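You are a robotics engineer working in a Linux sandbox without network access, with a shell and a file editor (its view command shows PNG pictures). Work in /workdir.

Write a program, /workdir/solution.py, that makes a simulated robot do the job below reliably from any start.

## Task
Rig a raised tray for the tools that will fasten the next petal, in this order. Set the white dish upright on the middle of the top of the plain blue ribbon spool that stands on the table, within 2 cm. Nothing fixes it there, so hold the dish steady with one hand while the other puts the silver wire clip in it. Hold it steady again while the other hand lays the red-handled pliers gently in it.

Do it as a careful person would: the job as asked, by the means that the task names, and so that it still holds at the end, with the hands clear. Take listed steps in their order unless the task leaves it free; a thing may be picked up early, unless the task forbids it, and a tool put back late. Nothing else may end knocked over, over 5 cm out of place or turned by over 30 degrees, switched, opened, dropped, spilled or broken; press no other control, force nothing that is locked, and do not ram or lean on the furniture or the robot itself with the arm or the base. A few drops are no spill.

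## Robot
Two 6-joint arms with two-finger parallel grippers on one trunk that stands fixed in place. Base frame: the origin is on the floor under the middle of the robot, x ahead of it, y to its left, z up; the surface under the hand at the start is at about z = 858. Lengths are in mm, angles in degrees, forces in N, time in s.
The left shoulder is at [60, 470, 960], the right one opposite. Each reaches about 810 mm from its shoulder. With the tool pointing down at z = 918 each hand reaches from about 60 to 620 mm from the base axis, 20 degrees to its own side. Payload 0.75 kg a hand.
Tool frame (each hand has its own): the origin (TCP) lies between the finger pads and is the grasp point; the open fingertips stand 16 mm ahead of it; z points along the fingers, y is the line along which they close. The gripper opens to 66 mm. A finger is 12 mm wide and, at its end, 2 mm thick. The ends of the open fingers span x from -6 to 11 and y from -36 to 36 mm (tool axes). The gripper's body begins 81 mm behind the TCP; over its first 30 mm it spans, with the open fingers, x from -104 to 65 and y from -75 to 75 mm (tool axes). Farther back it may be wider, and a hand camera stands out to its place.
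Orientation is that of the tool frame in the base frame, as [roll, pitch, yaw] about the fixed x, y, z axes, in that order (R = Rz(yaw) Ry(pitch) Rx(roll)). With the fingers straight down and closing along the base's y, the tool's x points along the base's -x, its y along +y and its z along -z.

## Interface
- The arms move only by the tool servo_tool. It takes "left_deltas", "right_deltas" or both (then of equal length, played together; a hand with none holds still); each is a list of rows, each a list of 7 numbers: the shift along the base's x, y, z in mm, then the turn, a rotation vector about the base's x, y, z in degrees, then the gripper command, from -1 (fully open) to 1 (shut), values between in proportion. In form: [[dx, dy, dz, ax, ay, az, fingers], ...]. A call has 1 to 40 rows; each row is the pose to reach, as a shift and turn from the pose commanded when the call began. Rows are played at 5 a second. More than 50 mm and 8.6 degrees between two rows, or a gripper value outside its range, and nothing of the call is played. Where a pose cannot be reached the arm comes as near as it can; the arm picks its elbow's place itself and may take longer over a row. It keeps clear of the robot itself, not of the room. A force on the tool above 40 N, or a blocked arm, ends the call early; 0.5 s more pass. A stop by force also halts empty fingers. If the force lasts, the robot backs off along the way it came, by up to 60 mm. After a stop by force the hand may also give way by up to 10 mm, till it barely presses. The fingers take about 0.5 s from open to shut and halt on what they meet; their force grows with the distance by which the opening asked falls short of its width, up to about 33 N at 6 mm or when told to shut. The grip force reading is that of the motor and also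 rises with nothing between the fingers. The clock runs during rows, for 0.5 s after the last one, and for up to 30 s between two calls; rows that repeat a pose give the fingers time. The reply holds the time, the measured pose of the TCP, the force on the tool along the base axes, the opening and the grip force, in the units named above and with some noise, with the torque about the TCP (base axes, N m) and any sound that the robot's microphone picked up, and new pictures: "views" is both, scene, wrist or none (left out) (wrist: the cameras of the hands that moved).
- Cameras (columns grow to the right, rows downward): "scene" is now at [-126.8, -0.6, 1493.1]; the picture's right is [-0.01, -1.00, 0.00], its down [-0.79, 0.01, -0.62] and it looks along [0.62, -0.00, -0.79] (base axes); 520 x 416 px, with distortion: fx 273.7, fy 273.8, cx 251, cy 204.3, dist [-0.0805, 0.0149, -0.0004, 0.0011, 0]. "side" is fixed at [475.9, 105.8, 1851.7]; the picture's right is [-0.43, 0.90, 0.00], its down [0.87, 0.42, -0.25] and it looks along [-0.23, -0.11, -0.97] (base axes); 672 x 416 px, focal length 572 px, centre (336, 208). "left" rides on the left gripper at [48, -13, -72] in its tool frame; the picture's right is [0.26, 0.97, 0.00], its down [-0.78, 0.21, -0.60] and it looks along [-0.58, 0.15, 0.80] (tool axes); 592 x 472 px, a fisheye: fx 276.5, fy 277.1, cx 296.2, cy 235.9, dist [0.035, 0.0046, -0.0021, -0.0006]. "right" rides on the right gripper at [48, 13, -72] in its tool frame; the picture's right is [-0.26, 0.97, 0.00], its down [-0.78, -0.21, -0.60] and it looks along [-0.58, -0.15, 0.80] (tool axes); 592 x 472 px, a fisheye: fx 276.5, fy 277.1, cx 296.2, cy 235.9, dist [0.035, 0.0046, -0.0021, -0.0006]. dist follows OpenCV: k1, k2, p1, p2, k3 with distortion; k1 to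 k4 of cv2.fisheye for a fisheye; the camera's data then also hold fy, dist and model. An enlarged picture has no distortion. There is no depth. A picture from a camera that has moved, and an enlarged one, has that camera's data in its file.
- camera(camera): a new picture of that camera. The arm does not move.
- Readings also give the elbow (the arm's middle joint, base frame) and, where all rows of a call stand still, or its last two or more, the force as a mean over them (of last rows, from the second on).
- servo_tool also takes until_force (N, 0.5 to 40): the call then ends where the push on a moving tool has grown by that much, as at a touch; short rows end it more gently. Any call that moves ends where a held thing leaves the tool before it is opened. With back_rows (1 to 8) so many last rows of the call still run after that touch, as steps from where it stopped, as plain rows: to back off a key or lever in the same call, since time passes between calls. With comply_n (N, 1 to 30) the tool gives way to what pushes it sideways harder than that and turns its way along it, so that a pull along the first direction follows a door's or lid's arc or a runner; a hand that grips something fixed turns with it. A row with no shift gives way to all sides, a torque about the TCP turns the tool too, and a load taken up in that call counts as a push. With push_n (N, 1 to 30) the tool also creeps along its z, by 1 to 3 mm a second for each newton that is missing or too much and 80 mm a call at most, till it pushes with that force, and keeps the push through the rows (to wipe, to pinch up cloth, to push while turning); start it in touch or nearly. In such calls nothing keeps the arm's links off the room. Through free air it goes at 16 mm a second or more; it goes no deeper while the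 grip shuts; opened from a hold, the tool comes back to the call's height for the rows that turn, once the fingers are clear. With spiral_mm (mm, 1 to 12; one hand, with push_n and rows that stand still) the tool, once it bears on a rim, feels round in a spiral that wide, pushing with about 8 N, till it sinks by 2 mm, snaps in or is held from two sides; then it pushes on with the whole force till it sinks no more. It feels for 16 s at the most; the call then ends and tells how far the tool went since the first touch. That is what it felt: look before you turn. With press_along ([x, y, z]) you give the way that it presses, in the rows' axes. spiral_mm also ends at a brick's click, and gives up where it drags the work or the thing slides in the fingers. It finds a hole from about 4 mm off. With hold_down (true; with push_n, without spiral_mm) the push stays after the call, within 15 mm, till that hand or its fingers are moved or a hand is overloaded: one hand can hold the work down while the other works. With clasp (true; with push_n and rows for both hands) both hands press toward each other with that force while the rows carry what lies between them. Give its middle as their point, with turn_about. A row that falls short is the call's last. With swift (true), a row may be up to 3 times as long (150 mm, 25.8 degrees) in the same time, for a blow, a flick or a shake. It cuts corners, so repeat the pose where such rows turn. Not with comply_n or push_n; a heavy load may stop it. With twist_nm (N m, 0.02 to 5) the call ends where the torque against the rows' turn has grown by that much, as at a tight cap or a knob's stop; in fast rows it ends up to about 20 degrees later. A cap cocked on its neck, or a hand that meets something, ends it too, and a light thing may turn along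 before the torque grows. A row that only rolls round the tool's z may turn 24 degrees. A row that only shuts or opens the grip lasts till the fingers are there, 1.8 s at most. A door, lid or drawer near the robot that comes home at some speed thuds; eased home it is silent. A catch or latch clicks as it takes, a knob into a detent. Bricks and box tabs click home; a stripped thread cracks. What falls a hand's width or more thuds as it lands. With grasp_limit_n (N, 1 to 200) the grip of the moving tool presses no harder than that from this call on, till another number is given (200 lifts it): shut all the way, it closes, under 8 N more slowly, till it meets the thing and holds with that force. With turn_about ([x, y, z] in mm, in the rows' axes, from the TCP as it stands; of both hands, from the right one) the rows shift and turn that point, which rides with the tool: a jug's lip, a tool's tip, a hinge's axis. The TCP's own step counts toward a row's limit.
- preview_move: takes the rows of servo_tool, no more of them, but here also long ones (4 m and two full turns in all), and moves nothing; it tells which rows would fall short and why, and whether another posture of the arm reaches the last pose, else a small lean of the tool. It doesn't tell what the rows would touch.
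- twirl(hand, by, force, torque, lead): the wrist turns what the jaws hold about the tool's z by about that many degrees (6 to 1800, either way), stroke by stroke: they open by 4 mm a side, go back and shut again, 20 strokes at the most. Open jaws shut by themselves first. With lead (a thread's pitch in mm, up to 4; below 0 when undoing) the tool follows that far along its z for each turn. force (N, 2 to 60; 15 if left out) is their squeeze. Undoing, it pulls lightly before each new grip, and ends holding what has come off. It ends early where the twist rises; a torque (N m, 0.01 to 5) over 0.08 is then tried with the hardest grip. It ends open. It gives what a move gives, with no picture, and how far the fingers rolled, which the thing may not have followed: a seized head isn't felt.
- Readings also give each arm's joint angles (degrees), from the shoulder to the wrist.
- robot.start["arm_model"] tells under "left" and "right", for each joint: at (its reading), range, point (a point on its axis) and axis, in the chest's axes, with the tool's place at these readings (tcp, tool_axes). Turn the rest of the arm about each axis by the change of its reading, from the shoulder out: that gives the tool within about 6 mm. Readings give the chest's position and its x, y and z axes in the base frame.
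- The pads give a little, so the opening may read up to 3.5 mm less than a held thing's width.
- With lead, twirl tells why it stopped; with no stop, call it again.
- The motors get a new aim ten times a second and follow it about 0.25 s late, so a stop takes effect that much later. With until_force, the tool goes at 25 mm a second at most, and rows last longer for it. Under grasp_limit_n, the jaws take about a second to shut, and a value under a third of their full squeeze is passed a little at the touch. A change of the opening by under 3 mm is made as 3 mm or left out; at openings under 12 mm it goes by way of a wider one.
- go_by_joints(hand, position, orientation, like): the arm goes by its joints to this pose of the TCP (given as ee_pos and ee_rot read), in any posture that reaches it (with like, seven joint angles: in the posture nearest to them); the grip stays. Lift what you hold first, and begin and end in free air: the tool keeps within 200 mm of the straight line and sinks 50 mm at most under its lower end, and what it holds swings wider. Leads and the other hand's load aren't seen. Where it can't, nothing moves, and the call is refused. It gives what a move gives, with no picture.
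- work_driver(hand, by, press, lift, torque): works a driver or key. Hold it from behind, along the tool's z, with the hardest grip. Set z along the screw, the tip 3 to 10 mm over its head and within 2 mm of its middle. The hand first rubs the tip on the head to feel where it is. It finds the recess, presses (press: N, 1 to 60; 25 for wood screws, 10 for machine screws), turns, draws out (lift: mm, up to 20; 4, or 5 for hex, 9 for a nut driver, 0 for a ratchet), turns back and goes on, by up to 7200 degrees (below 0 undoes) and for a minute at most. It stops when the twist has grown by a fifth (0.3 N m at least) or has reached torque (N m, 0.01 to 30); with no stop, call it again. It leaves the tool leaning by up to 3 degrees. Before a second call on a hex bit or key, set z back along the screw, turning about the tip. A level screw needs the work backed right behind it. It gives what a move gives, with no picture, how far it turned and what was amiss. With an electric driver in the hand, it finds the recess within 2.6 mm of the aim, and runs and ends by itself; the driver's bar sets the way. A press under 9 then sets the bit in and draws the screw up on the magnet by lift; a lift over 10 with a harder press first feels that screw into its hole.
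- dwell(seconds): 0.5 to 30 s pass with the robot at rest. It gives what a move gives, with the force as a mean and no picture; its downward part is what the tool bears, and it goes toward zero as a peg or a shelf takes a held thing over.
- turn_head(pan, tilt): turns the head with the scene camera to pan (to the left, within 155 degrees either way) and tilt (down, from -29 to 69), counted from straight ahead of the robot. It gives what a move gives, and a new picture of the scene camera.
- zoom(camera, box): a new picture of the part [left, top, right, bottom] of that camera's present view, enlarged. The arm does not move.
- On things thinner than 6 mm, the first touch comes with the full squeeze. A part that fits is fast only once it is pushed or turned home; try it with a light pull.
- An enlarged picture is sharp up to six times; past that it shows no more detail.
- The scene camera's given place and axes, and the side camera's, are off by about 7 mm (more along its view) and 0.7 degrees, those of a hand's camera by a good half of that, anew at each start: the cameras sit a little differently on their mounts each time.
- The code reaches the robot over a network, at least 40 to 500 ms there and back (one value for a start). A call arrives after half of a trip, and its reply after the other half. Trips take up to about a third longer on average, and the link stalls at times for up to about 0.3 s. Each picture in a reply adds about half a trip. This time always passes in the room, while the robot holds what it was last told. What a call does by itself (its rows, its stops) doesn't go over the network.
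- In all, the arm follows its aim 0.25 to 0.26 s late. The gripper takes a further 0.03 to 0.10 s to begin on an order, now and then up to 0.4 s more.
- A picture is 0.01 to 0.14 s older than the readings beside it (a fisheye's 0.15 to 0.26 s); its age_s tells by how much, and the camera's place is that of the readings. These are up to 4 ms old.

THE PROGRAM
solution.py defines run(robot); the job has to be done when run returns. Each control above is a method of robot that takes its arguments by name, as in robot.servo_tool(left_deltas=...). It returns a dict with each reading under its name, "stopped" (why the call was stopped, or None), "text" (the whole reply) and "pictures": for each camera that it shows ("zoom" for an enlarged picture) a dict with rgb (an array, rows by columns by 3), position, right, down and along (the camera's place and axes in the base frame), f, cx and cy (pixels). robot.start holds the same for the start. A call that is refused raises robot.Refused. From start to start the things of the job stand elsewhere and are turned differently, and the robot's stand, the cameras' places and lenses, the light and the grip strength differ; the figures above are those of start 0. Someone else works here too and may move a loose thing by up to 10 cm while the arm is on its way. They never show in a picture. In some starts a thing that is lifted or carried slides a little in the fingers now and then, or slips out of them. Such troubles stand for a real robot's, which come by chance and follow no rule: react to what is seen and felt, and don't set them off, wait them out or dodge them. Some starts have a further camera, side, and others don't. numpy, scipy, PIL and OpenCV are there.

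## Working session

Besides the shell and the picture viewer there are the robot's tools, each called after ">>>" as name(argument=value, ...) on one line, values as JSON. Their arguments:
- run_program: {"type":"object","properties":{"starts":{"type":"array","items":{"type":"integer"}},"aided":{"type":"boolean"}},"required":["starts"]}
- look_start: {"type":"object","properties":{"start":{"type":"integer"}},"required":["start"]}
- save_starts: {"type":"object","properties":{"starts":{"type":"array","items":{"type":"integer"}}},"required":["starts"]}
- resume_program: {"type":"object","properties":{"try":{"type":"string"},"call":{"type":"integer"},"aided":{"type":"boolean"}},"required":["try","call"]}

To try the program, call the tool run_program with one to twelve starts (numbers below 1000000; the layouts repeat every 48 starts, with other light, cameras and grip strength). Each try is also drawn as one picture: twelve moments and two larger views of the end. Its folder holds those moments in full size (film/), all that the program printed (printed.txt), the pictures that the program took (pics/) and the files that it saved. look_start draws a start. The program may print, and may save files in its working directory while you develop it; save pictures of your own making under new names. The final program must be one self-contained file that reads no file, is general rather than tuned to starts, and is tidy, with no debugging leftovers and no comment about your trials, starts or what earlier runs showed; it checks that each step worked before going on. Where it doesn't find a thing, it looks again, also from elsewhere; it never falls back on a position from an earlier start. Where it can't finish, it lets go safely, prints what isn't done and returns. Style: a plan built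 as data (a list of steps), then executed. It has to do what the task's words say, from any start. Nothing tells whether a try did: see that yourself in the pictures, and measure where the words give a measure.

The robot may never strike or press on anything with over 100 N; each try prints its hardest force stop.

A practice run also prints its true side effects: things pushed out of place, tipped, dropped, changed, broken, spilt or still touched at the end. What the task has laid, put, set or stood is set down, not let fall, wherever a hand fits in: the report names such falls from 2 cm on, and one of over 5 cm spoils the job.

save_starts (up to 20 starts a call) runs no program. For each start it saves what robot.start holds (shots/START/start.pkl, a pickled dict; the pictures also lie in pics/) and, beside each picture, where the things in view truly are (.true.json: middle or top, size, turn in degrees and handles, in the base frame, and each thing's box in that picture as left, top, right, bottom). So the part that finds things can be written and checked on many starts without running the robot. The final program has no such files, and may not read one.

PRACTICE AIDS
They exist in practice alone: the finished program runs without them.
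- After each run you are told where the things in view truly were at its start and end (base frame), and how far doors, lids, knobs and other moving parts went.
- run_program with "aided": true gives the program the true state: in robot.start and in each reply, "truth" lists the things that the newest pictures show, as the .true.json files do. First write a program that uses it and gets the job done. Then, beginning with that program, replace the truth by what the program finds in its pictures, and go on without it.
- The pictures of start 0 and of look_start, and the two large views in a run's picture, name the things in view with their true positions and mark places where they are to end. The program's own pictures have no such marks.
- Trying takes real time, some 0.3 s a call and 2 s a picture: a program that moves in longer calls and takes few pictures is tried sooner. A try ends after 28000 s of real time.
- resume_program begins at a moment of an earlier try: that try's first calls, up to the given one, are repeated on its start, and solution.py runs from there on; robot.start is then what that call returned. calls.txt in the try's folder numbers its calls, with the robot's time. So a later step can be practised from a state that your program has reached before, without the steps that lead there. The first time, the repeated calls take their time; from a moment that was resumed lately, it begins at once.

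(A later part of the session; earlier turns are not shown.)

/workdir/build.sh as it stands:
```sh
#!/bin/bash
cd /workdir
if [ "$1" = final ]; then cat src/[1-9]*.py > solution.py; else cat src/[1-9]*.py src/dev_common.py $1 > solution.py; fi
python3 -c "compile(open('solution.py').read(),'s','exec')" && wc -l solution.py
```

>>> run_program(starts=[77,91,93,54,68,82,72,184], aided=true)

```text
start 77: the program ran to its end; ended at 410 s after 178 calls; force stops 0; side effects: none; picture: runs/034_start77/film.png
truly, at the start (base frame, mm): sprinkle dish middle [473.0, -199.0, 875.0], turned -171.0 degrees; spare plain ribbon spool middle [490.0, -20.0, 893.0], turned -90.0 degrees; wire clip middle [410.0, 20.0, 863.0], turned -116.0 degrees; needle nose pliers middle [386.0, 241.0, 864.0], turned -54.0 degrees; wire clip jaw middle [402.0, 21.0, 863.0], turned to -0.0 degrees (shut 0.0, open 30.0); pliers handle middle [348.0, 224.0, 864.0], turned to -0.0 degrees (shut 0.0, open 17.0)
truly, at the end (base frame, mm): sprinkle dish middle [487.0, -17.0, 944.0], turned -168.0 degrees; spare plain ribbon spool middle [490.0, -20.0, 893.0], turned -90.0 degrees; wire clip middle [486.0, -16.0, 939.0], turned -81.0 degrees; needle nose pliers middle [469.0, -3.0, 959.0], turned -23.0 degrees
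truly, parts that move: wire clip jaw turns from 0 (shut) to 30 (open) degrees: -0 at the start, -0 to -0 on the way, -0 at the end; pliers handle turns from 0 (shut) to 17 (open) degrees: -0 at the start, -0 to -0 on the way, -0 at the end; left mouse button slides from 0 (shut) to 1 (open) mm: -0 at the start, -0 to -0 on the way, -0 at the end; right mouse button slides from 0 (shut) to 1 (open) mm: -0 at the start, -0 to -0 on the way, -0 at the end; scroll wheel turns from 0 (shut) to 360 (open) degrees: 0 at the start, 0 to 0 on the way, 0 at the end
Trouble: the left arm was stopped in row 7 (left hand): the held thing left the tool; the commanded pose is now the measured one.
Done: the dish stands on the spool with the clip and the pliers in it.

start 91: the program ran to its end; ended at 534 s after 213 calls; force stops 0; side effects: none; picture: runs/034_start91/film.png
truly, at the start (base frame, mm): sprinkle dish middle [374.0, -284.0, 875.0], turned 147.0 degrees; spare plain ribbon spool middle [390.0, -98.0, 892.0], turned -87.0 degrees; wire clip middle [382.0, 5.0, 863.0], turned -173.0 degrees; needle nose pliers middle [366.0, 165.0, 864.0], turned -91.0 degrees; wire clip jaw middle [377.0, 12.0, 863.0], turned to -0.0 degrees (shut 0.0, open 30.0); pliers handle middle [326.0, 174.0, 864.0], turned to -0.0 degrees (shut 0.0, open 17.0)
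truly, at the end (base frame, mm): sprinkle dish middle [392.0, -91.0, 943.0], turned 145.0 degrees; spare plain ribbon spool middle [390.0, -97.0, 892.0], turned -87.0 degrees; wire clip middle [394.0, -92.0, 938.0], turned -74.0 degrees; needle nose pliers middle [416.0, -86.0, 958.0], turned -145.0 degrees; blue tub lid middle [600.0, 575.0, 916.0], turned -82.0 degrees; wire clip jaw middle [388.0, -98.0, 938.0], turned to -0.0 degrees (shut 0.0, open 30.0); snowflake sprinkles tub middle [600.0, 575.0, 888.0], turned -82.0 degrees; pliers handle middle [399.0, -49.0, 964.0], turned to -0.0 degrees (shut 0.0, open 17.0); right mouse button middle [644.0, 333.0, 884.0], slid to -0.0 (shut 0.0, open 1.0); left mouse button middle [647.0, 305.0, 884.0], slid to -0.0 (shut 0.0, open 1.0)
truly, parts that move: wire clip jaw turns from 0 (shut) to 30 (open) degrees: -0 at the start, -0 to -0 on the way, -0 at the end; pliers handle turns from 0 (shut) to 17 (open) degrees: -0 at the start, -0 to -0 on the way, -0 at the end; right mouse button slides from 0 (shut) to 1 (open) mm: -0 at the start, -0 to -0 on the way, -0 at the end; left mouse button slides from 0 (shut) to 1 (open) mm: -0 at the start, -0 to -0 on the way, -0 at the end; scroll wheel turns from 0 (shut) to 360 (open) degrees: 0 at the start, 0 to 0 on the way, 0 at the end
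Trouble: something has moved the pliers.
Done: the dish stands on the spool with the clip and the pliers in it.

start 93: the program ran to its end; ended at 521 s after 205 calls; force stops 0; side effects: none; picture: runs/034_start93/film.png
truly, at the start (base frame, mm): sprinkle dish middle [402.0, -280.0, 875.0], turned -142.0 degrees; spare plain ribbon spool middle [450.0, -118.0, 892.0], turned -97.0 degrees; wire clip middle [326.0, 8.0, 863.0], turned -178.0 degrees; needle nose pliers middle [427.0, 275.0, 864.0], turned 2.0 degrees; wire clip jaw middle [322.0, 16.0, 863.0], turned to -0.0 degrees (shut 0.0, open 30.0); pliers handle middle [420.0, 234.0, 864.0], turned to -0.0 degrees (shut 0.0, open 17.0)
truly, at the end (base frame, mm): sprinkle dish middle [454.0, -121.0, 943.0], turned -131.0 degrees; spare plain ribbon spool middle [450.0, -118.0, 892.0], turned -97.0 degrees; wire clip middle [457.0, -124.0, 938.0], turned -78.0 degrees; needle nose pliers middle [466.0, -140.0, 958.0], turned 147.0 degrees; wire clip jaw middle [450.0, -129.0, 938.0], turned to -0.0 degrees (shut 0.0, open 30.0); pliers handle middle [494.0, -111.0, 964.0], turned to -0.0 degrees (shut 0.0, open 17.0); blue tub lid middle [650.0, 625.0, 916.0], turned -82.0 degrees
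truly, parts that move: wire clip jaw turns from 0 (shut) to 30 (open) degrees: -0 at the start, -0 to -0 on the way, -0 at the end; pliers handle turns from 0 (shut) to 17 (open) degrees: -0 at the start, -0 to -0 on the way, -0 at the end; left mouse button slides from 0 (shut) to 1 (open) mm: -0 at the start, -0 to -0 on the way, -0 at the end; right mouse button slides from 0 (shut) to 1 (open) mm: -0 at the start, -0 to -0 on the way, -0 at the end
Done: the dish stands on the spool with the clip and the pliers in it.

start 54: the program ran to its end; ended at 609 s after 220 calls; force stops 0; side effects: none; picture: runs/034_start54/film.png
truly, at the start (base frame, mm): sprinkle dish middle [275.0, -222.0, 875.0], turned 100.0 degrees; spare plain ribbon spool middle [439.0, -106.0, 893.0], turned -97.0 degrees; wire clip middle [335.0, 26.0, 863.0], turned 45.0 degrees; needle nose pliers middle [346.0, 248.0, 864.0], turned 137.0 degrees; wire clip jaw middle [343.0, 23.0, 863.0], turned to -0.0 degrees (shut 0.0, open 30.0); pliers handle middle [380.0, 272.0, 864.0], turned to -0.0 degrees (shut 0.0, open 17.0)
truly, at the end (base frame, mm): sprinkle dish middle [448.0, -106.0, 944.0], turned 105.0 degrees; spare plain ribbon spool middle [439.0, -105.0, 893.0], turned -97.0 degrees; wire clip middle [444.0, -107.0, 940.0], turned 99.0 degrees; needle nose pliers middle [460.0, -125.0, 960.0], turned 145.0 degrees; blue tub lid middle [600.0, 575.0, 916.0], turned -82.0 degrees; wire clip jaw middle [451.0, -102.0, 940.0], turned to -0.0 degrees (shut 0.0, open 30.0); pliers handle middle [489.0, -96.0, 966.0], turned to -0.0 degrees (shut 0.0, open 17.0); snowflake sprinkles tub middle [600.0, 575.0, 888.0], turned -82.0 degrees; right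 mouse button middle [644.0, 333.0, 884.0], slid to -0.0 (shut 0.0, open 1.0)
truly, parts that move: wire clip jaw turns from 0 (shut) to 30 (open) degrees: -0 at the start, -0 to -0 on the way, -0 at the end; pliers handle turns from 0 (shut) to 17 (open) degrees: -0 at the start, -0 to -0 on the way, -0 at the end; right mouse button slides from 0 (shut) to 1 (open) mm: -0 at the start, -0 to -0 on the way, -0 at the end; left mouse button slides from 0 (shut) to 1 (open) mm: -0 at the start, -0 to -0 on the way, -0 at the end; scroll wheel turns from 0 (shut) to 360 (open) degrees: 0 at the start, 0 to 0 on the way, 0 at the end
Trouble: the right arm was stopped in row 7 (right hand): the held thing left the tool; the commanded pose is now the measured one.
Done: the dish stands on the spool with the clip and the pliers in it.

start 68: the program ran to its end; ended at 340 s after 153 calls; force stops 0; side effects: none; picture: runs/034_start68/film.png
truly, at the start (base frame, mm): sprinkle dish middle [293.0, -174.0, 875.0], turned -127.0 degrees; spare plain ribbon spool middle [425.0, 2.0, 892.0], turned -65.0 degrees; wire clip middle [354.0, 113.0, 863.0], turned 109.0 degrees; needle nose pliers middle [434.0, 233.0, 864.0], turned 72.0 degrees; wire clip jaw middle [360.0, 119.0, 863.0], turned to -0.0 degrees (shut 0.0, open 30.0); pliers handle middle [469.0, 212.0, 864.0], turned to -0.0 degrees (shut 0.0, open 17.0); left mouse button middle [647.0, 355.0, 884.0], slid to -0.0 (shut 0.0, open 1.0); right mouse button middle [644.0, 383.0, 884.0], slid to -0.0 (shut 0.0, open 1.0); computer mouse middle [674.0, 372.0, 878.0], turned -84.0 degrees
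truly, at the end (base frame, mm): sprinkle dish middle [422.0, 6.0, 943.0], turned -139.0 degrees; spare plain ribbon spool middle [425.0, 2.0, 892.0], turned -65.0 degrees; wire clip middle [428.0, 7.0, 938.0], turned 142.0 degrees; needle nose pliers middle [398.0, 13.0, 960.0], turned 4.0 degrees; blue tub lid middle [600.0, 625.0, 916.0], turned -82.0 degrees; snowflake sprinkles tub middle [600.0, 625.0, 888.0], turned -82.0 degrees; right mouse button middle [644.0, 383.0, 884.0], slid to -0.0 (shut 0.0, open 1.0); left mouse button middle [647.0, 355.0, 884.0], slid to -0.0 (shut 0.0, open 1.0); pliers handle middle [393.0, -27.0, 965.0], turned to -0.0 degrees (shut 0.0, open 17.0)
truly, parts that move: wire clip jaw turns from 0 (shut) to 30 (open) degrees: -0 at the start, -0 to -0 on the way, -0 at the end; pliers handle turns from 0 (shut) to 17 (open) degrees: -0 at the start, -0 to -0 on the way, -0 at the end; left mouse button slides from 0 (shut) to 1 (open) mm: -0 at the start, -0 to -0 on the way, -0 at the end; right mouse button slides from 0 (shut) to 1 (open) mm: -0 at the start, -0 to -0 on the way, -0 at the end; scroll wheel turns from 0 (shut) to 360 (open) degrees: 0 at the start, 0 to 0 on the way, 0 at the end
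Done: the dish stands on the spool with the clip and the pliers in it.

start 82: the program ran to its end; ended at 523 s after 214 calls; force stops 0; side effects: none; picture: runs/034_start82/film.png
truly, at the start (base frame, mm): sprinkle dish middle [398.0, -262.0, 875.0], turned 173.0 degrees; spare plain ribbon spool middle [486.0, -15.0, 892.0], turned 78.0 degrees; wire clip middle [397.0, -22.0, 863.0], turned -115.0 degrees; needle nose pliers middle [412.0, 179.0, 864.0], turned 85.0 degrees; wire clip jaw middle [389.0, -22.0, 863.0], turned to -0.0 degrees (shut 0.0, open 30.0); pliers handle middle [451.0, 166.0, 864.0], turned to -0.0 degrees (shut 0.0, open 17.0)
truly, at the end (base frame, mm): sprinkle dish middle [483.0, -14.0, 943.0], turned 161.0 degrees; spare plain ribbon spool middle [486.0, -15.0, 892.0], turned 78.0 degrees; wire clip middle [486.0, -6.0, 938.0], turned -87.0 degrees; needle nose pliers middle [504.0, -3.0, 958.0], turned -119.0 degrees
truly, parts that move: wire clip jaw turns from 0 (shut) to 30 (open) degrees: -0 at the start, -0 to -0 on the way, -0 at the end; pliers handle turns from 0 (shut) to 17 (open) degrees: -0 at the start, -0 to -0 on the way, -0 at the end; left mouse button slides from 0 (shut) to 1 (open) mm: -0 at the start, -0 to -0 on the way, -0 at the end; scroll wheel turns from 0 (shut) to 360 (open) degrees: 0 at the start, 0 to 0 on the way, 0 at the end; right mouse button slides from 0 (shut) to 1 (open) mm: -0 at the start, -0 to -0 on the way, -0 at the end
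Trouble: something has moved the pliers.
Done: the dish stands on the spool with the clip and the pliers in it.

start 72: the program ran to its end; ended at 399 s after 157 calls; force stops 0; side effects: none; picture: runs/034_start72/film.png
truly, at the start (base frame, mm): sprinkle dish middle [357.0, -247.0, 875.0], turned 12.0 degrees; spare plain ribbon spool middle [378.0, -9.0, 892.0], turned -25.0 degrees; wire clip middle [413.0, 119.0, 863.0], turned 127.0 degrees; needle nose pliers middle [353.0, 246.0, 864.0], turned 82.0 degrees; pliers handle middle [392.0, 232.0, 864.0], turned to -0.0 degrees (shut 0.0, open 17.0); wire clip jaw middle [417.0, 127.0, 863.0], turned to -0.0 degrees (shut 0.0, open 30.0)
truly, at the end (base frame, mm): sprinkle dish middle [386.0, -9.0, 943.0], turned 5.0 degrees; spare plain ribbon spool middle [378.0, -9.0, 892.0], turned -26.0 degrees; wire clip middle [383.0, -8.0, 938.0], turned 65.0 degrees; needle nose pliers middle [366.0, 1.0, 958.0], turned 1.0 degrees; pliers handle middle [358.0, -39.0, 964.0], turned to -0.0 degrees (shut 0.0, open 17.0)
truly, parts that move: pliers handle turns from 0 (shut) to 17 (open) degrees: -0 at the start, -0 to -0 on the way, -0 at the end; wire clip jaw turns from 0 (shut) to 30 (open) degrees: -0 at the start, -0 to 0.7 on the way, -0 at the end; left mouse button slides from 0 (shut) to 1 (open) mm: -0 at the start, -0 to -0 on the way, -0 at the end; scroll wheel turns from 0 (shut) to 360 (open) degrees: 0 at the start, 0 to 0 on the way, 0 at the end; right mouse button slides from 0 (shut) to 1 (open) mm: -0 at the start, -0 to -0 on the way, -0 at the end
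Done: the dish stands on the spool with the clip and the pliers in it.

start 184: the program ran to its end; ended at 550 s after 226 calls; force stops 0; side effects: none; picture: runs/034_start184/film.png
truly, at the start (base frame, mm): sprinkle dish middle [388.0, -332.0, 875.0], turned 54.0 degrees; spare plain ribbon spool middle [475.0, -88.0, 892.0], turned -55.0 degrees; wire clip middle [340.0, 126.0, 863.0], turned 164.0 degrees; needle nose pliers middle [412.0, 219.0, 864.0], turned 69.0 degrees; wire clip jaw middle [339.0, 135.0, 863.0], turned to -0.0 degrees (shut 0.0, open 30.0); pliers handle middle [446.0, 196.0, 864.0], turned to -0.0 degrees (shut 0.0, open 17.0); left mouse button middle [697.0, 305.0, 884.0], slid to -0.0 (shut 0.0, open 1.0); scroll wheel middle [691.0, 319.0, 881.0], turned to 0.0 degrees (shut 0.0, open 360.0); right mouse button middle [694.0, 333.0, 884.0], slid to -0.0 (shut 0.0, open 1.0)
truly, at the end (base frame, mm): sprinkle dish middle [477.0, -97.0, 943.0], turned 60.0 degrees; spare plain ribbon spool middle [475.0, -88.0, 892.0], turned -55.0 degrees; wire clip middle [472.0, -99.0, 938.0], turned 86.0 degrees; needle nose pliers middle [488.0, -120.0, 957.0], turned 145.0 degrees; wire clip jaw middle [480.0, -96.0, 938.0], turned to -0.0 degrees (shut 0.0, open 30.0); pliers handle middle [517.0, -91.0, 964.0], turned to -0.0 degrees (shut 0.0, open 17.0)
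truly, parts that move: wire clip jaw turns from 0 (shut) to 30 (open) degrees: -0 at the start, -0 to 3.1 on the way, -0 at the end; pliers handle turns from 0 (shut) to 17 (open) degrees: -0 at the start, -0 to -0 on the way, -0 at the end; left mouse button slides from 0 (shut) to 1 (open) mm: -0 at the start, -0 to -0 on the way, -0 at the end; scroll wheel turns from 0 (shut) to 360 (open) degrees: 0 at the start, 0 to 0 on the way, 0 at the end; right mouse button slides from 0 (shut) to 1 (open) mm: -0 at the start, -0 to -0 on the way, -0 at the end
Done: the dish stands on the spool with the clip and the pliers in it.
```

```bash
cd /workdir && python3 rep.py 034 && for s in 77 91 93 54 68 82 72 184; do echo "== $s"; grep -A12 "> release_tool" runs/034_start$s/dev.txt | grep "move" | cut -c1-130 | awk '{print $1,$4,$6,$0}' | sed -e 's/to \[[^]]*\]//' | cut -d' ' -f1-3 | tr '\n' ';'; echo; done
```

```text
034_start184 549 s [6: off 259.3 true 259] take_dish w2.5 [48: off 0.8 true 1] take_tool clip w9.5 put_down left [80: off 0.8 true 1] take_tool clip w9.0 w2.5 [138: off 4.3 true 5] take_tool pliers w15.7 put_down left [167: off 4.3 true 5] take_tool pliers w12.3 w3.9 [223: off 9.1 true 9] 
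   226 PRINT Done: the dish stands on the spool with the clip and the pliers in it.
034_start54 604 s [6: off 203.0 true 201] take_dish w3.4 [49: off 1.6 true 2] take_tool clip w9.7 w3.4 [106: off 7.9 true 8] take_tool pliers w16.0 put_down left [137: off 8.0 true 8] take_tool pliers w13.1 
   155 STOPPED stopped in row 7 (right hand): the held thing left the tool; the commanded pose is now the measured on
   
   155 PRINT Trouble: the right arm was stopped in row 7 (right hand): the held thing left the tool; the commanded po
   [162: off 7.9 true 8] take_tool pliers w13.5 w2.9 [217: off 9.3 true 9] 
   220 PRINT Done: the dish stands on the spool with the clip and the pliers in it.
034_start68 339 s [6: off 221.5 true 220] take_dish w2.0 [49: off 6.1 true 4] take_tool clip w9.4 w2.7 [98: off 7.8 true 6] take_tool pliers w11.3 w2.9 [150: off 6.5 true 5] 
   153 PRINT Done: the dish stands on the spool with the clip and the pliers in it.
034_start72 396 s [6: off 238.3 true 239] take_dish w3.2 [49: off 2.3 true 4] take_tool clip w9.4 w2.2 [99: off 3.8 true 5] take_tool pliers w12.2 w3.2 [154: off 6.7 true 8] 
   157 PRINT Done: the dish stands on the spool with the clip and the pliers in it.
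034_start77 409 s [6: off 179.9 true 180] take_dish w2.4 [48: off 1.5 true 2] take_tool clip w8.1 w4.2 [102: off 1.0 true 1] take_tool pliers w12.9 
   119 STOPPED stopped in row 7 (left hand): the held thing left the tool; the commanded pose is now the measured one
   
   119 PRINT Trouble: the left arm was stopped in row 7 (left hand): the held thing left the tool; the commanded pose
   [126: off 1.0 true 1] take_tool pliers w13.2 w3.3 [175: off 5.3 true 4] 
   178 PRINT Done: the dish stands on the spool with the clip and the pliers in it.
034_start82 520 s [6: off 262.7 true 262] take_dish w2.6 [49: off 0.8 true 1] take_tool clip w9.0 w4.2 [112: off 2.5 true 2] take_tool pliers 
   122 PRINT Trouble: something has moved the pliers.
   [128: off 2.2 true 2] take_tool pliers w16.3 put_down left [160: off 2.4 true 2] take_tool pliers w16.0 w3.5 [211: off 4.3 true 3] 
   214 PRINT Done: the dish stands on the spool with the clip and the pliers in it.
034_start91 531 s [6: off 185.9 true 187] take_dish w3.7 [49: off 3.5 true 3] take_tool clip w9.3 put_down left [88: off 3.6 true 3] take_tool clip w8.1 w6.5 [146: off 7.4 true 7] take_tool pliers 
   155 PRINT Trouble: something has moved the pliers.
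   [161: off 7.5 true 7] take_tool pliers w15.8 w2.5 [210: off 7.0 true 6] 
   213 PRINT Done: the dish stands on the spool with the clip and the pliers in it.
034_start93 518 s [6: off 168.8 true 169] take_dish w3.6 [48: off 4.4 true 4] take_tool clip w8.7 w3.6 [115: off 2.2 true 4] take_tool pliers w15.7 put_down left [146: off 2.2 true 4] take_tool pliers w13.3 w3.8 [202: off 4.4 true 5] 
   205 PRINT Done: the dish stands on the spool with the clip and the pliers in it.
== 77
92 right 44/0;93 right 483/97;96 left 46/0;97 left 453/53;165 left 67/4;166 left 470/48;169 right 45/1;
== 91
135 right 45/0;136 right 361/110;139 left 44/1;199 left 65/0;200 left 13/1;201 left 495/78;
== 93
104 right 43/0;105 right 357/98;108 left 42/1;190 right 65/0;191 right 334/131;
== 54
95 right 44/0;96 right 376/96;205 right 65/0;206 right 353/131;
== 68
87 left 45/0;88 left 468/54;91 right 44/1;92 right 8/0;138 left 65/0;140 left 435/165;
== 82
101 right 45/4;102 right 9/1;103 right 488/98;201 left 65/0;202 left 461/101;205 right 47/0;206 right 438/68;
== 72
88 left 44/4;89 left 466/75;143 left 65/1;145 left 439/165;
== 184
124 right 44/0;125 right 13/1;126 right 20/2;127 right 409/87;130 left 45/0;211 right 63/4;212 right 379/57;215 left 45/0;216 left 9/1;218 left 505/179;
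```

```bash
cd /workdir && awk '$1>=112 && $1<=121' runs/034_start77/dev.txt | cut -c1-190 | grep -v "match\|outline"; echo; awk '$1>=148 && $1<=157' runs/034_start54/dev.txt | cut -c1-190 | grep -v "match\|outline"; echo; awk '$1>=117 && $1<=131' runs/034_start184/dev.txt | cut -c1-190| grep -v "match\|outline"
```

```text
112   267     move left by 19/1 to [403.1 278.9 882.4] err [-0.5  0.9  1. ] 0.2 ease 32 slack 304 w 33.9
116   276     feel left lim 28.0 drift [ 0.3 -0.3] 0.0/6 8.8/7 17.0/7 18.1/7 18.2/7
116   276     -> True
117   276     look left <[402.9 279.5 871.4] y-71 t144.7> w 33.9
117   276     fit_pliers = (<[422.  235.3 866. ] y-38 t0.0>, 0.93) 
117   276     sight <[422.  235.3 864.5] y-38 t0.0> shift [19.2  8.8 -5.6] miss [-0.3 -0.2  1.5 -0.   0.3  0.1] True
118   280     shut left 12.9 moved [ 1.   0.8 -0.1] force [-1.7, 0.7, 5.0]
119   282 STOPPED stopped in row 7 (left hand): the held thing left the tool; the commanded pose is now the measured one [[3.1, -1.1, 0.6], [0.7, 0.6, -0.2]]
119   282       TRUE pliers (386.0, 243.0, 864.0) -51.0 0
119   282 PRINT Trouble: the left arm was stopped in row 7 (left hand): the held thing left the tool; the commanded pose is now the measured one.
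119   282 > let_go_safely
120   285     move left by 40/0 to [405.8 279.3 939.9] err [-0.8  0.3 -1.4] 0.2 ease 44 slack 284 w 0.0
120   285 > survey
121   293     move left by 251/113 to [ 270.  430. 1088.] err [ 1.8 -0.2 -2.3] 1.2 ease 52 slack 227 w 0.0

149   416     feel right lim 28.0 drift [0.9 1.3] 0.0/5 11.9/6 12.9/6 12.9/7
149   416     -> True
150   416     look right <[312.8  93.7 876.6] y-132 t151.0> w 33.8
150   416     fit_pliers = (<[287.6  71.7 859.1] y-170 t0.0>, 0.59) 
150   416     sight <[337.9 128.  864.5] y80 t0.0> shift [ 2.7 -4.   0.2] miss [-1.1  1.3 -0.   0.3  1.  -0. ] False
151   421       TRUE pliers (319.0, 114.0, 864.0) 69.0 0
151   421     shut right 13.1 moved [-2.7  0.8 -0.3] force [-2.9, -4.6, 4.7]
152   424       TRUE pliers (321.0, 112.0, 890.0) 69.0 1
152   424     move right by 32/0 to [310.1  94.5 908.3] err [ 0.8 -0.5 -6.5] 1.1 ease 38 slack 62 w 13.1
153   424       TRUE pliers (321.0, 113.0, 890.0) 69.0 1
153   424     look right <[310.9  94.  901.8] y-133 t152.1> w 13.1
153   424     fit_pliers = (<[343.6 126.4 895.9] y80 t8.5>, 0.87) 
153   424 > hold_dish
154   428       TRUE pliers (336.0, 47.0, 889.0) 83.0 5
154   428     move right by 71/15 to [330.5  26.1 899.4] err [-0.5  0.4  2.4] 1.0 ease 41 slack 114 w 13.1
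155   431 STOPPED stopped in row 7 (right hand): the held thing left the tool; the commanded pose is now the measured one [[2.6, -0.7, 3.0], [-2.2, -2.8, -1.5]]
155   431       TRUE pliers (317.0, 36.0, 864.0) 83.0 0
155   431 PRINT Trouble: the right arm was stopped in row 7 (right hand): the held thing left the tool; the commanded pose is now the measured one.
155   431 > let_go_safely
156   434     move right by 40/0 to [ 328.7   27.9 1003.4] err [ 1.   0.3 -5. ] 0.6 ease 49 slack 80 w 0.0
156   434 > survey
157   442     move right by 471/68 to [ 270. -430. 1088.] err [-1.7  1.5  2.7] 1.7 ease 51 slack 218 w 0.0

117   300       TRUE dish (475.0, -93.0, 943.0) 58.0 0
117   300       TRUE clip (472.0, -93.0, 971.0) 85.0 9
117   300     move right by 19/4 to [472.3 -87.9 983.7] err [-0.1  0.   0.4] 0.5 ease 17 slack 35 w 9.0
118   302       TRUE clip (471.0, -95.0, 958.0) 85.0 9
118   302     move right by 13/0 to [472.3 -87.9 971.2] err [-0.1 -1.8  0. ] 0.3 ease 20 slack 38 w 9.0
119   304       TRUE clip (472.0, -95.0, 942.0) 85.0 9
120   306       TRUE clip (472.0, -95.0, 940.0) 85.0 9
121   308     feel right lim 34.0 drift [1.1 0.6] 0.0/5 16.2/7 17.7/5 17.8/5
121   308     -> True
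121   308 > release_tool clip
123   312       TRUE dish (477.0, -92.0, 943.0) 59.0 0
123   312       TRUE clip (472.0, -94.0, 938.0) 85.0 0
124   316       TRUE clip (472.0, -95.0, 939.0) 85.0 0
124   316     move right by 44/0 to [473.3 -89.1 998.5] err [  2.9  -0.3 -12.5] 1.5 ease 13 slack 26 w 20.7
125   317       TRUE dish (477.0, -93.0, 943.0) 59.0 0
125   317     move right by 13/1 to [473.3 -89.1 998.5] err [  0.7  -1.3 -20.4] 2.4 ease 13 slack 29 w 20.7
126   319     move right by 20/2 to [473.3 -89.1 998.5] err [1.9 1.6 0.7] 0.5 ease 13 slack 26 w 20.7
127   326       TRUE dish (476.0, -93.0, 943.0) 59.0 0
127   326     move right by 409/87 to [ 270. -430. 1088.] err [-0.8  1.6  6.5] 2.6 ease 52 slack 211 w 20.7
127   326 > release_dish
129   329       TRUE clip (472.0, -95.0, 938.0) 85.0 0
130   333     move left by 45/0 to [468.3 -23.6 998.2] err [  0.9  -0.1 -14. ] 1.3 ease 24 slack 44 w 30.5
131   335     move left by 14/1 to [468.3 -23.6 998.2] err [-0.8 -0.   1.4] 0.2 ease 24 slack 44 w 30.5
131   335 > survey
```

```bash
cd /workdir && ./build.sh final && rm -rf src_final2 && cp -r src src_final2 && md5sum solution.py && awk 'length>120' solution.py | wc -l && (python3 -m pyflakes solution.py 2>&1 | head); grep -n -i "truth\|pickle\|open(\|dev\b\|debug\|trial" solution.py; diff <(cat src_final1/[1-9]*.py) solution.py; ls runs | sed 's/.*start//' | sort -n | uniq | tr '\n' ' '
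```

```text
1837 solution.py
d443e86507c436d3efbf7ac2a1864ff7  solution.py
0
python3.13: No module named pyflakes
834a835,840
>     def draw_back(self):
>         """Take the way out of a tight place, and all of it: after a touch the arm may fall well short."""
>         self.move(self.way_out, 6.0)
>         self.settle(self.way_out, 7.0)
>         self.way_out = None
> 
923c929
< Tool = namedtuple("Tool", "name find half_height holds openings widths release balls middle rest side_leans rolls")
---
> Tool = namedtuple("Tool", "name find half_height holds openings widths release rise balls middle rest side_leans rolls")
926c932
<     openings=(40.0, 22.0), widths=(2.5, 18.0), release=20.0,
---
>     openings=(40.0, 22.0), widths=(2.5, 18.0), release=20.0, rise=45.0,
932c938
<     openings=(34.0,), widths=(6.0, 19.0), release=24.0,
---
>     openings=(34.0,), widths=(6.0, 19.0), release=24.0, rise=65.0,
1138c1144,1145
<             totals = merit + merits + comfort(room, 35.0) + comfort(load_room, 16.0)
---
>             room_above = gaps(balls + [0.0, 0.0, self.tool.rise, 0.0])
>             totals = merit + merits + comfort(room, 35.0) + comfort(room_above, 20.0) + comfort(load_room, 16.0)
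1180c1187
< ROOM_WANTED = np.array([18.0, 28.0, 35.0, 0.0])  # to the table, to spool and dish, to the other arm, to the reach's end
---
> ROOM_WANTED = np.array([18.0, 28.0, 28.0, 35.0, 0.0])  # to table, spool and dish, laid tool, other arm, reach's end
1210a1218
>         self.laid = NO_BALLS  # the tool that was laid last, measured from the dish's foot
1218a1227,1230
>     @property
>     def contents(self):
>         return place_balls(upright(self.dish.p), self.laid) if self.stacked else NO_BALLS
> 
1337c1349,1350
<         return np.array([gap_to_table(balls), self.gap_to_things(balls), gap_between(balls, other), arm.ease(pose)])
---
>         return np.array([gap_to_table(balls), self.gap_to_things(balls), gap_between(balls, self.contents),
>                          gap_between(balls, other), arm.ease(pose)])
1385c1398
<             enough = np.array([18.0, 32.0, 50.0, 20.0, 10.0])
---
>             enough = np.array([18.0, 32.0, 32.0, 50.0, 20.0, 10.0])
1423d1435
<         self.contents = NO_BALLS  # the tool that was laid last
1574c1586
<         move = plan_slide(self.arms, room.dish, self.contents)
---
>         move = plan_slide(self.arms, room.dish, room.contents)
1594,1595c1606
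<                 arm.move(arm.way_out, 6.0)
<                 arm.way_out = None
---
>                 arm.draw_back()
1601c1612
<         self.lying = room.search(tool.name, partial(room.find_on_table, tool))
---
>         self.lying, room.laid = room.search(tool.name, partial(room.find_on_table, tool)), NO_BALLS
1713c1724
<         arm.load, self.contents = None, place_balls(goal, tool.balls)
---
>         arm.load, room.laid = None, place_balls(goal.shifted(-room.dish.p), tool.balls)
1736a1748
>         arm.way_out = raised(arm, arm.pose, tool.rise)
1738,1739c1750
<         arm.move(arm.way_out, 6.0)
<         arm.way_out = None
---
>         arm.draw_back()
1746c1757
<         arm.load = None
---
>         arm.load, arm.way_out = None, raised(arm, arm.pose.backed(10.0), 30.0)
1748,1749c1759
<         arm.move(raised(arm, arm.pose.backed(10.0), 30.0), 8.0)
<         arm.way_out = None
---
>         arm.draw_back()
1757c1767
<                         arm.move(arm.way_out, 6.0)
---
>                         arm.draw_back()
1760,1761c1770,1771
<                     arm.load = None
<                     arm.move(raised(arm, arm.pose, 40.0), 8.0)
---
>                     arm.load, arm.way_out = None, raised(arm, arm.pose, 40.0)
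>                     arm.draw_back()
1765,1766c1775
<                     arm.move(arm.way_out, 6.0)
<                 arm.way_out = None
---
>                     arm.draw_back()
0 1 2 3 4 5 6 7 8 9 10 11 12 13 14 15 16 17 18 19 20 21 22 23 24 25 26 27 28 29 30 31 32 33 34 35 36 37 38 39 40 41 42 43 44 45 46 54 68 72 77 78 80 81 82 83 84 86 87 88 89 90 91 92 93 95 102 107 113 126 136 141 184 
```

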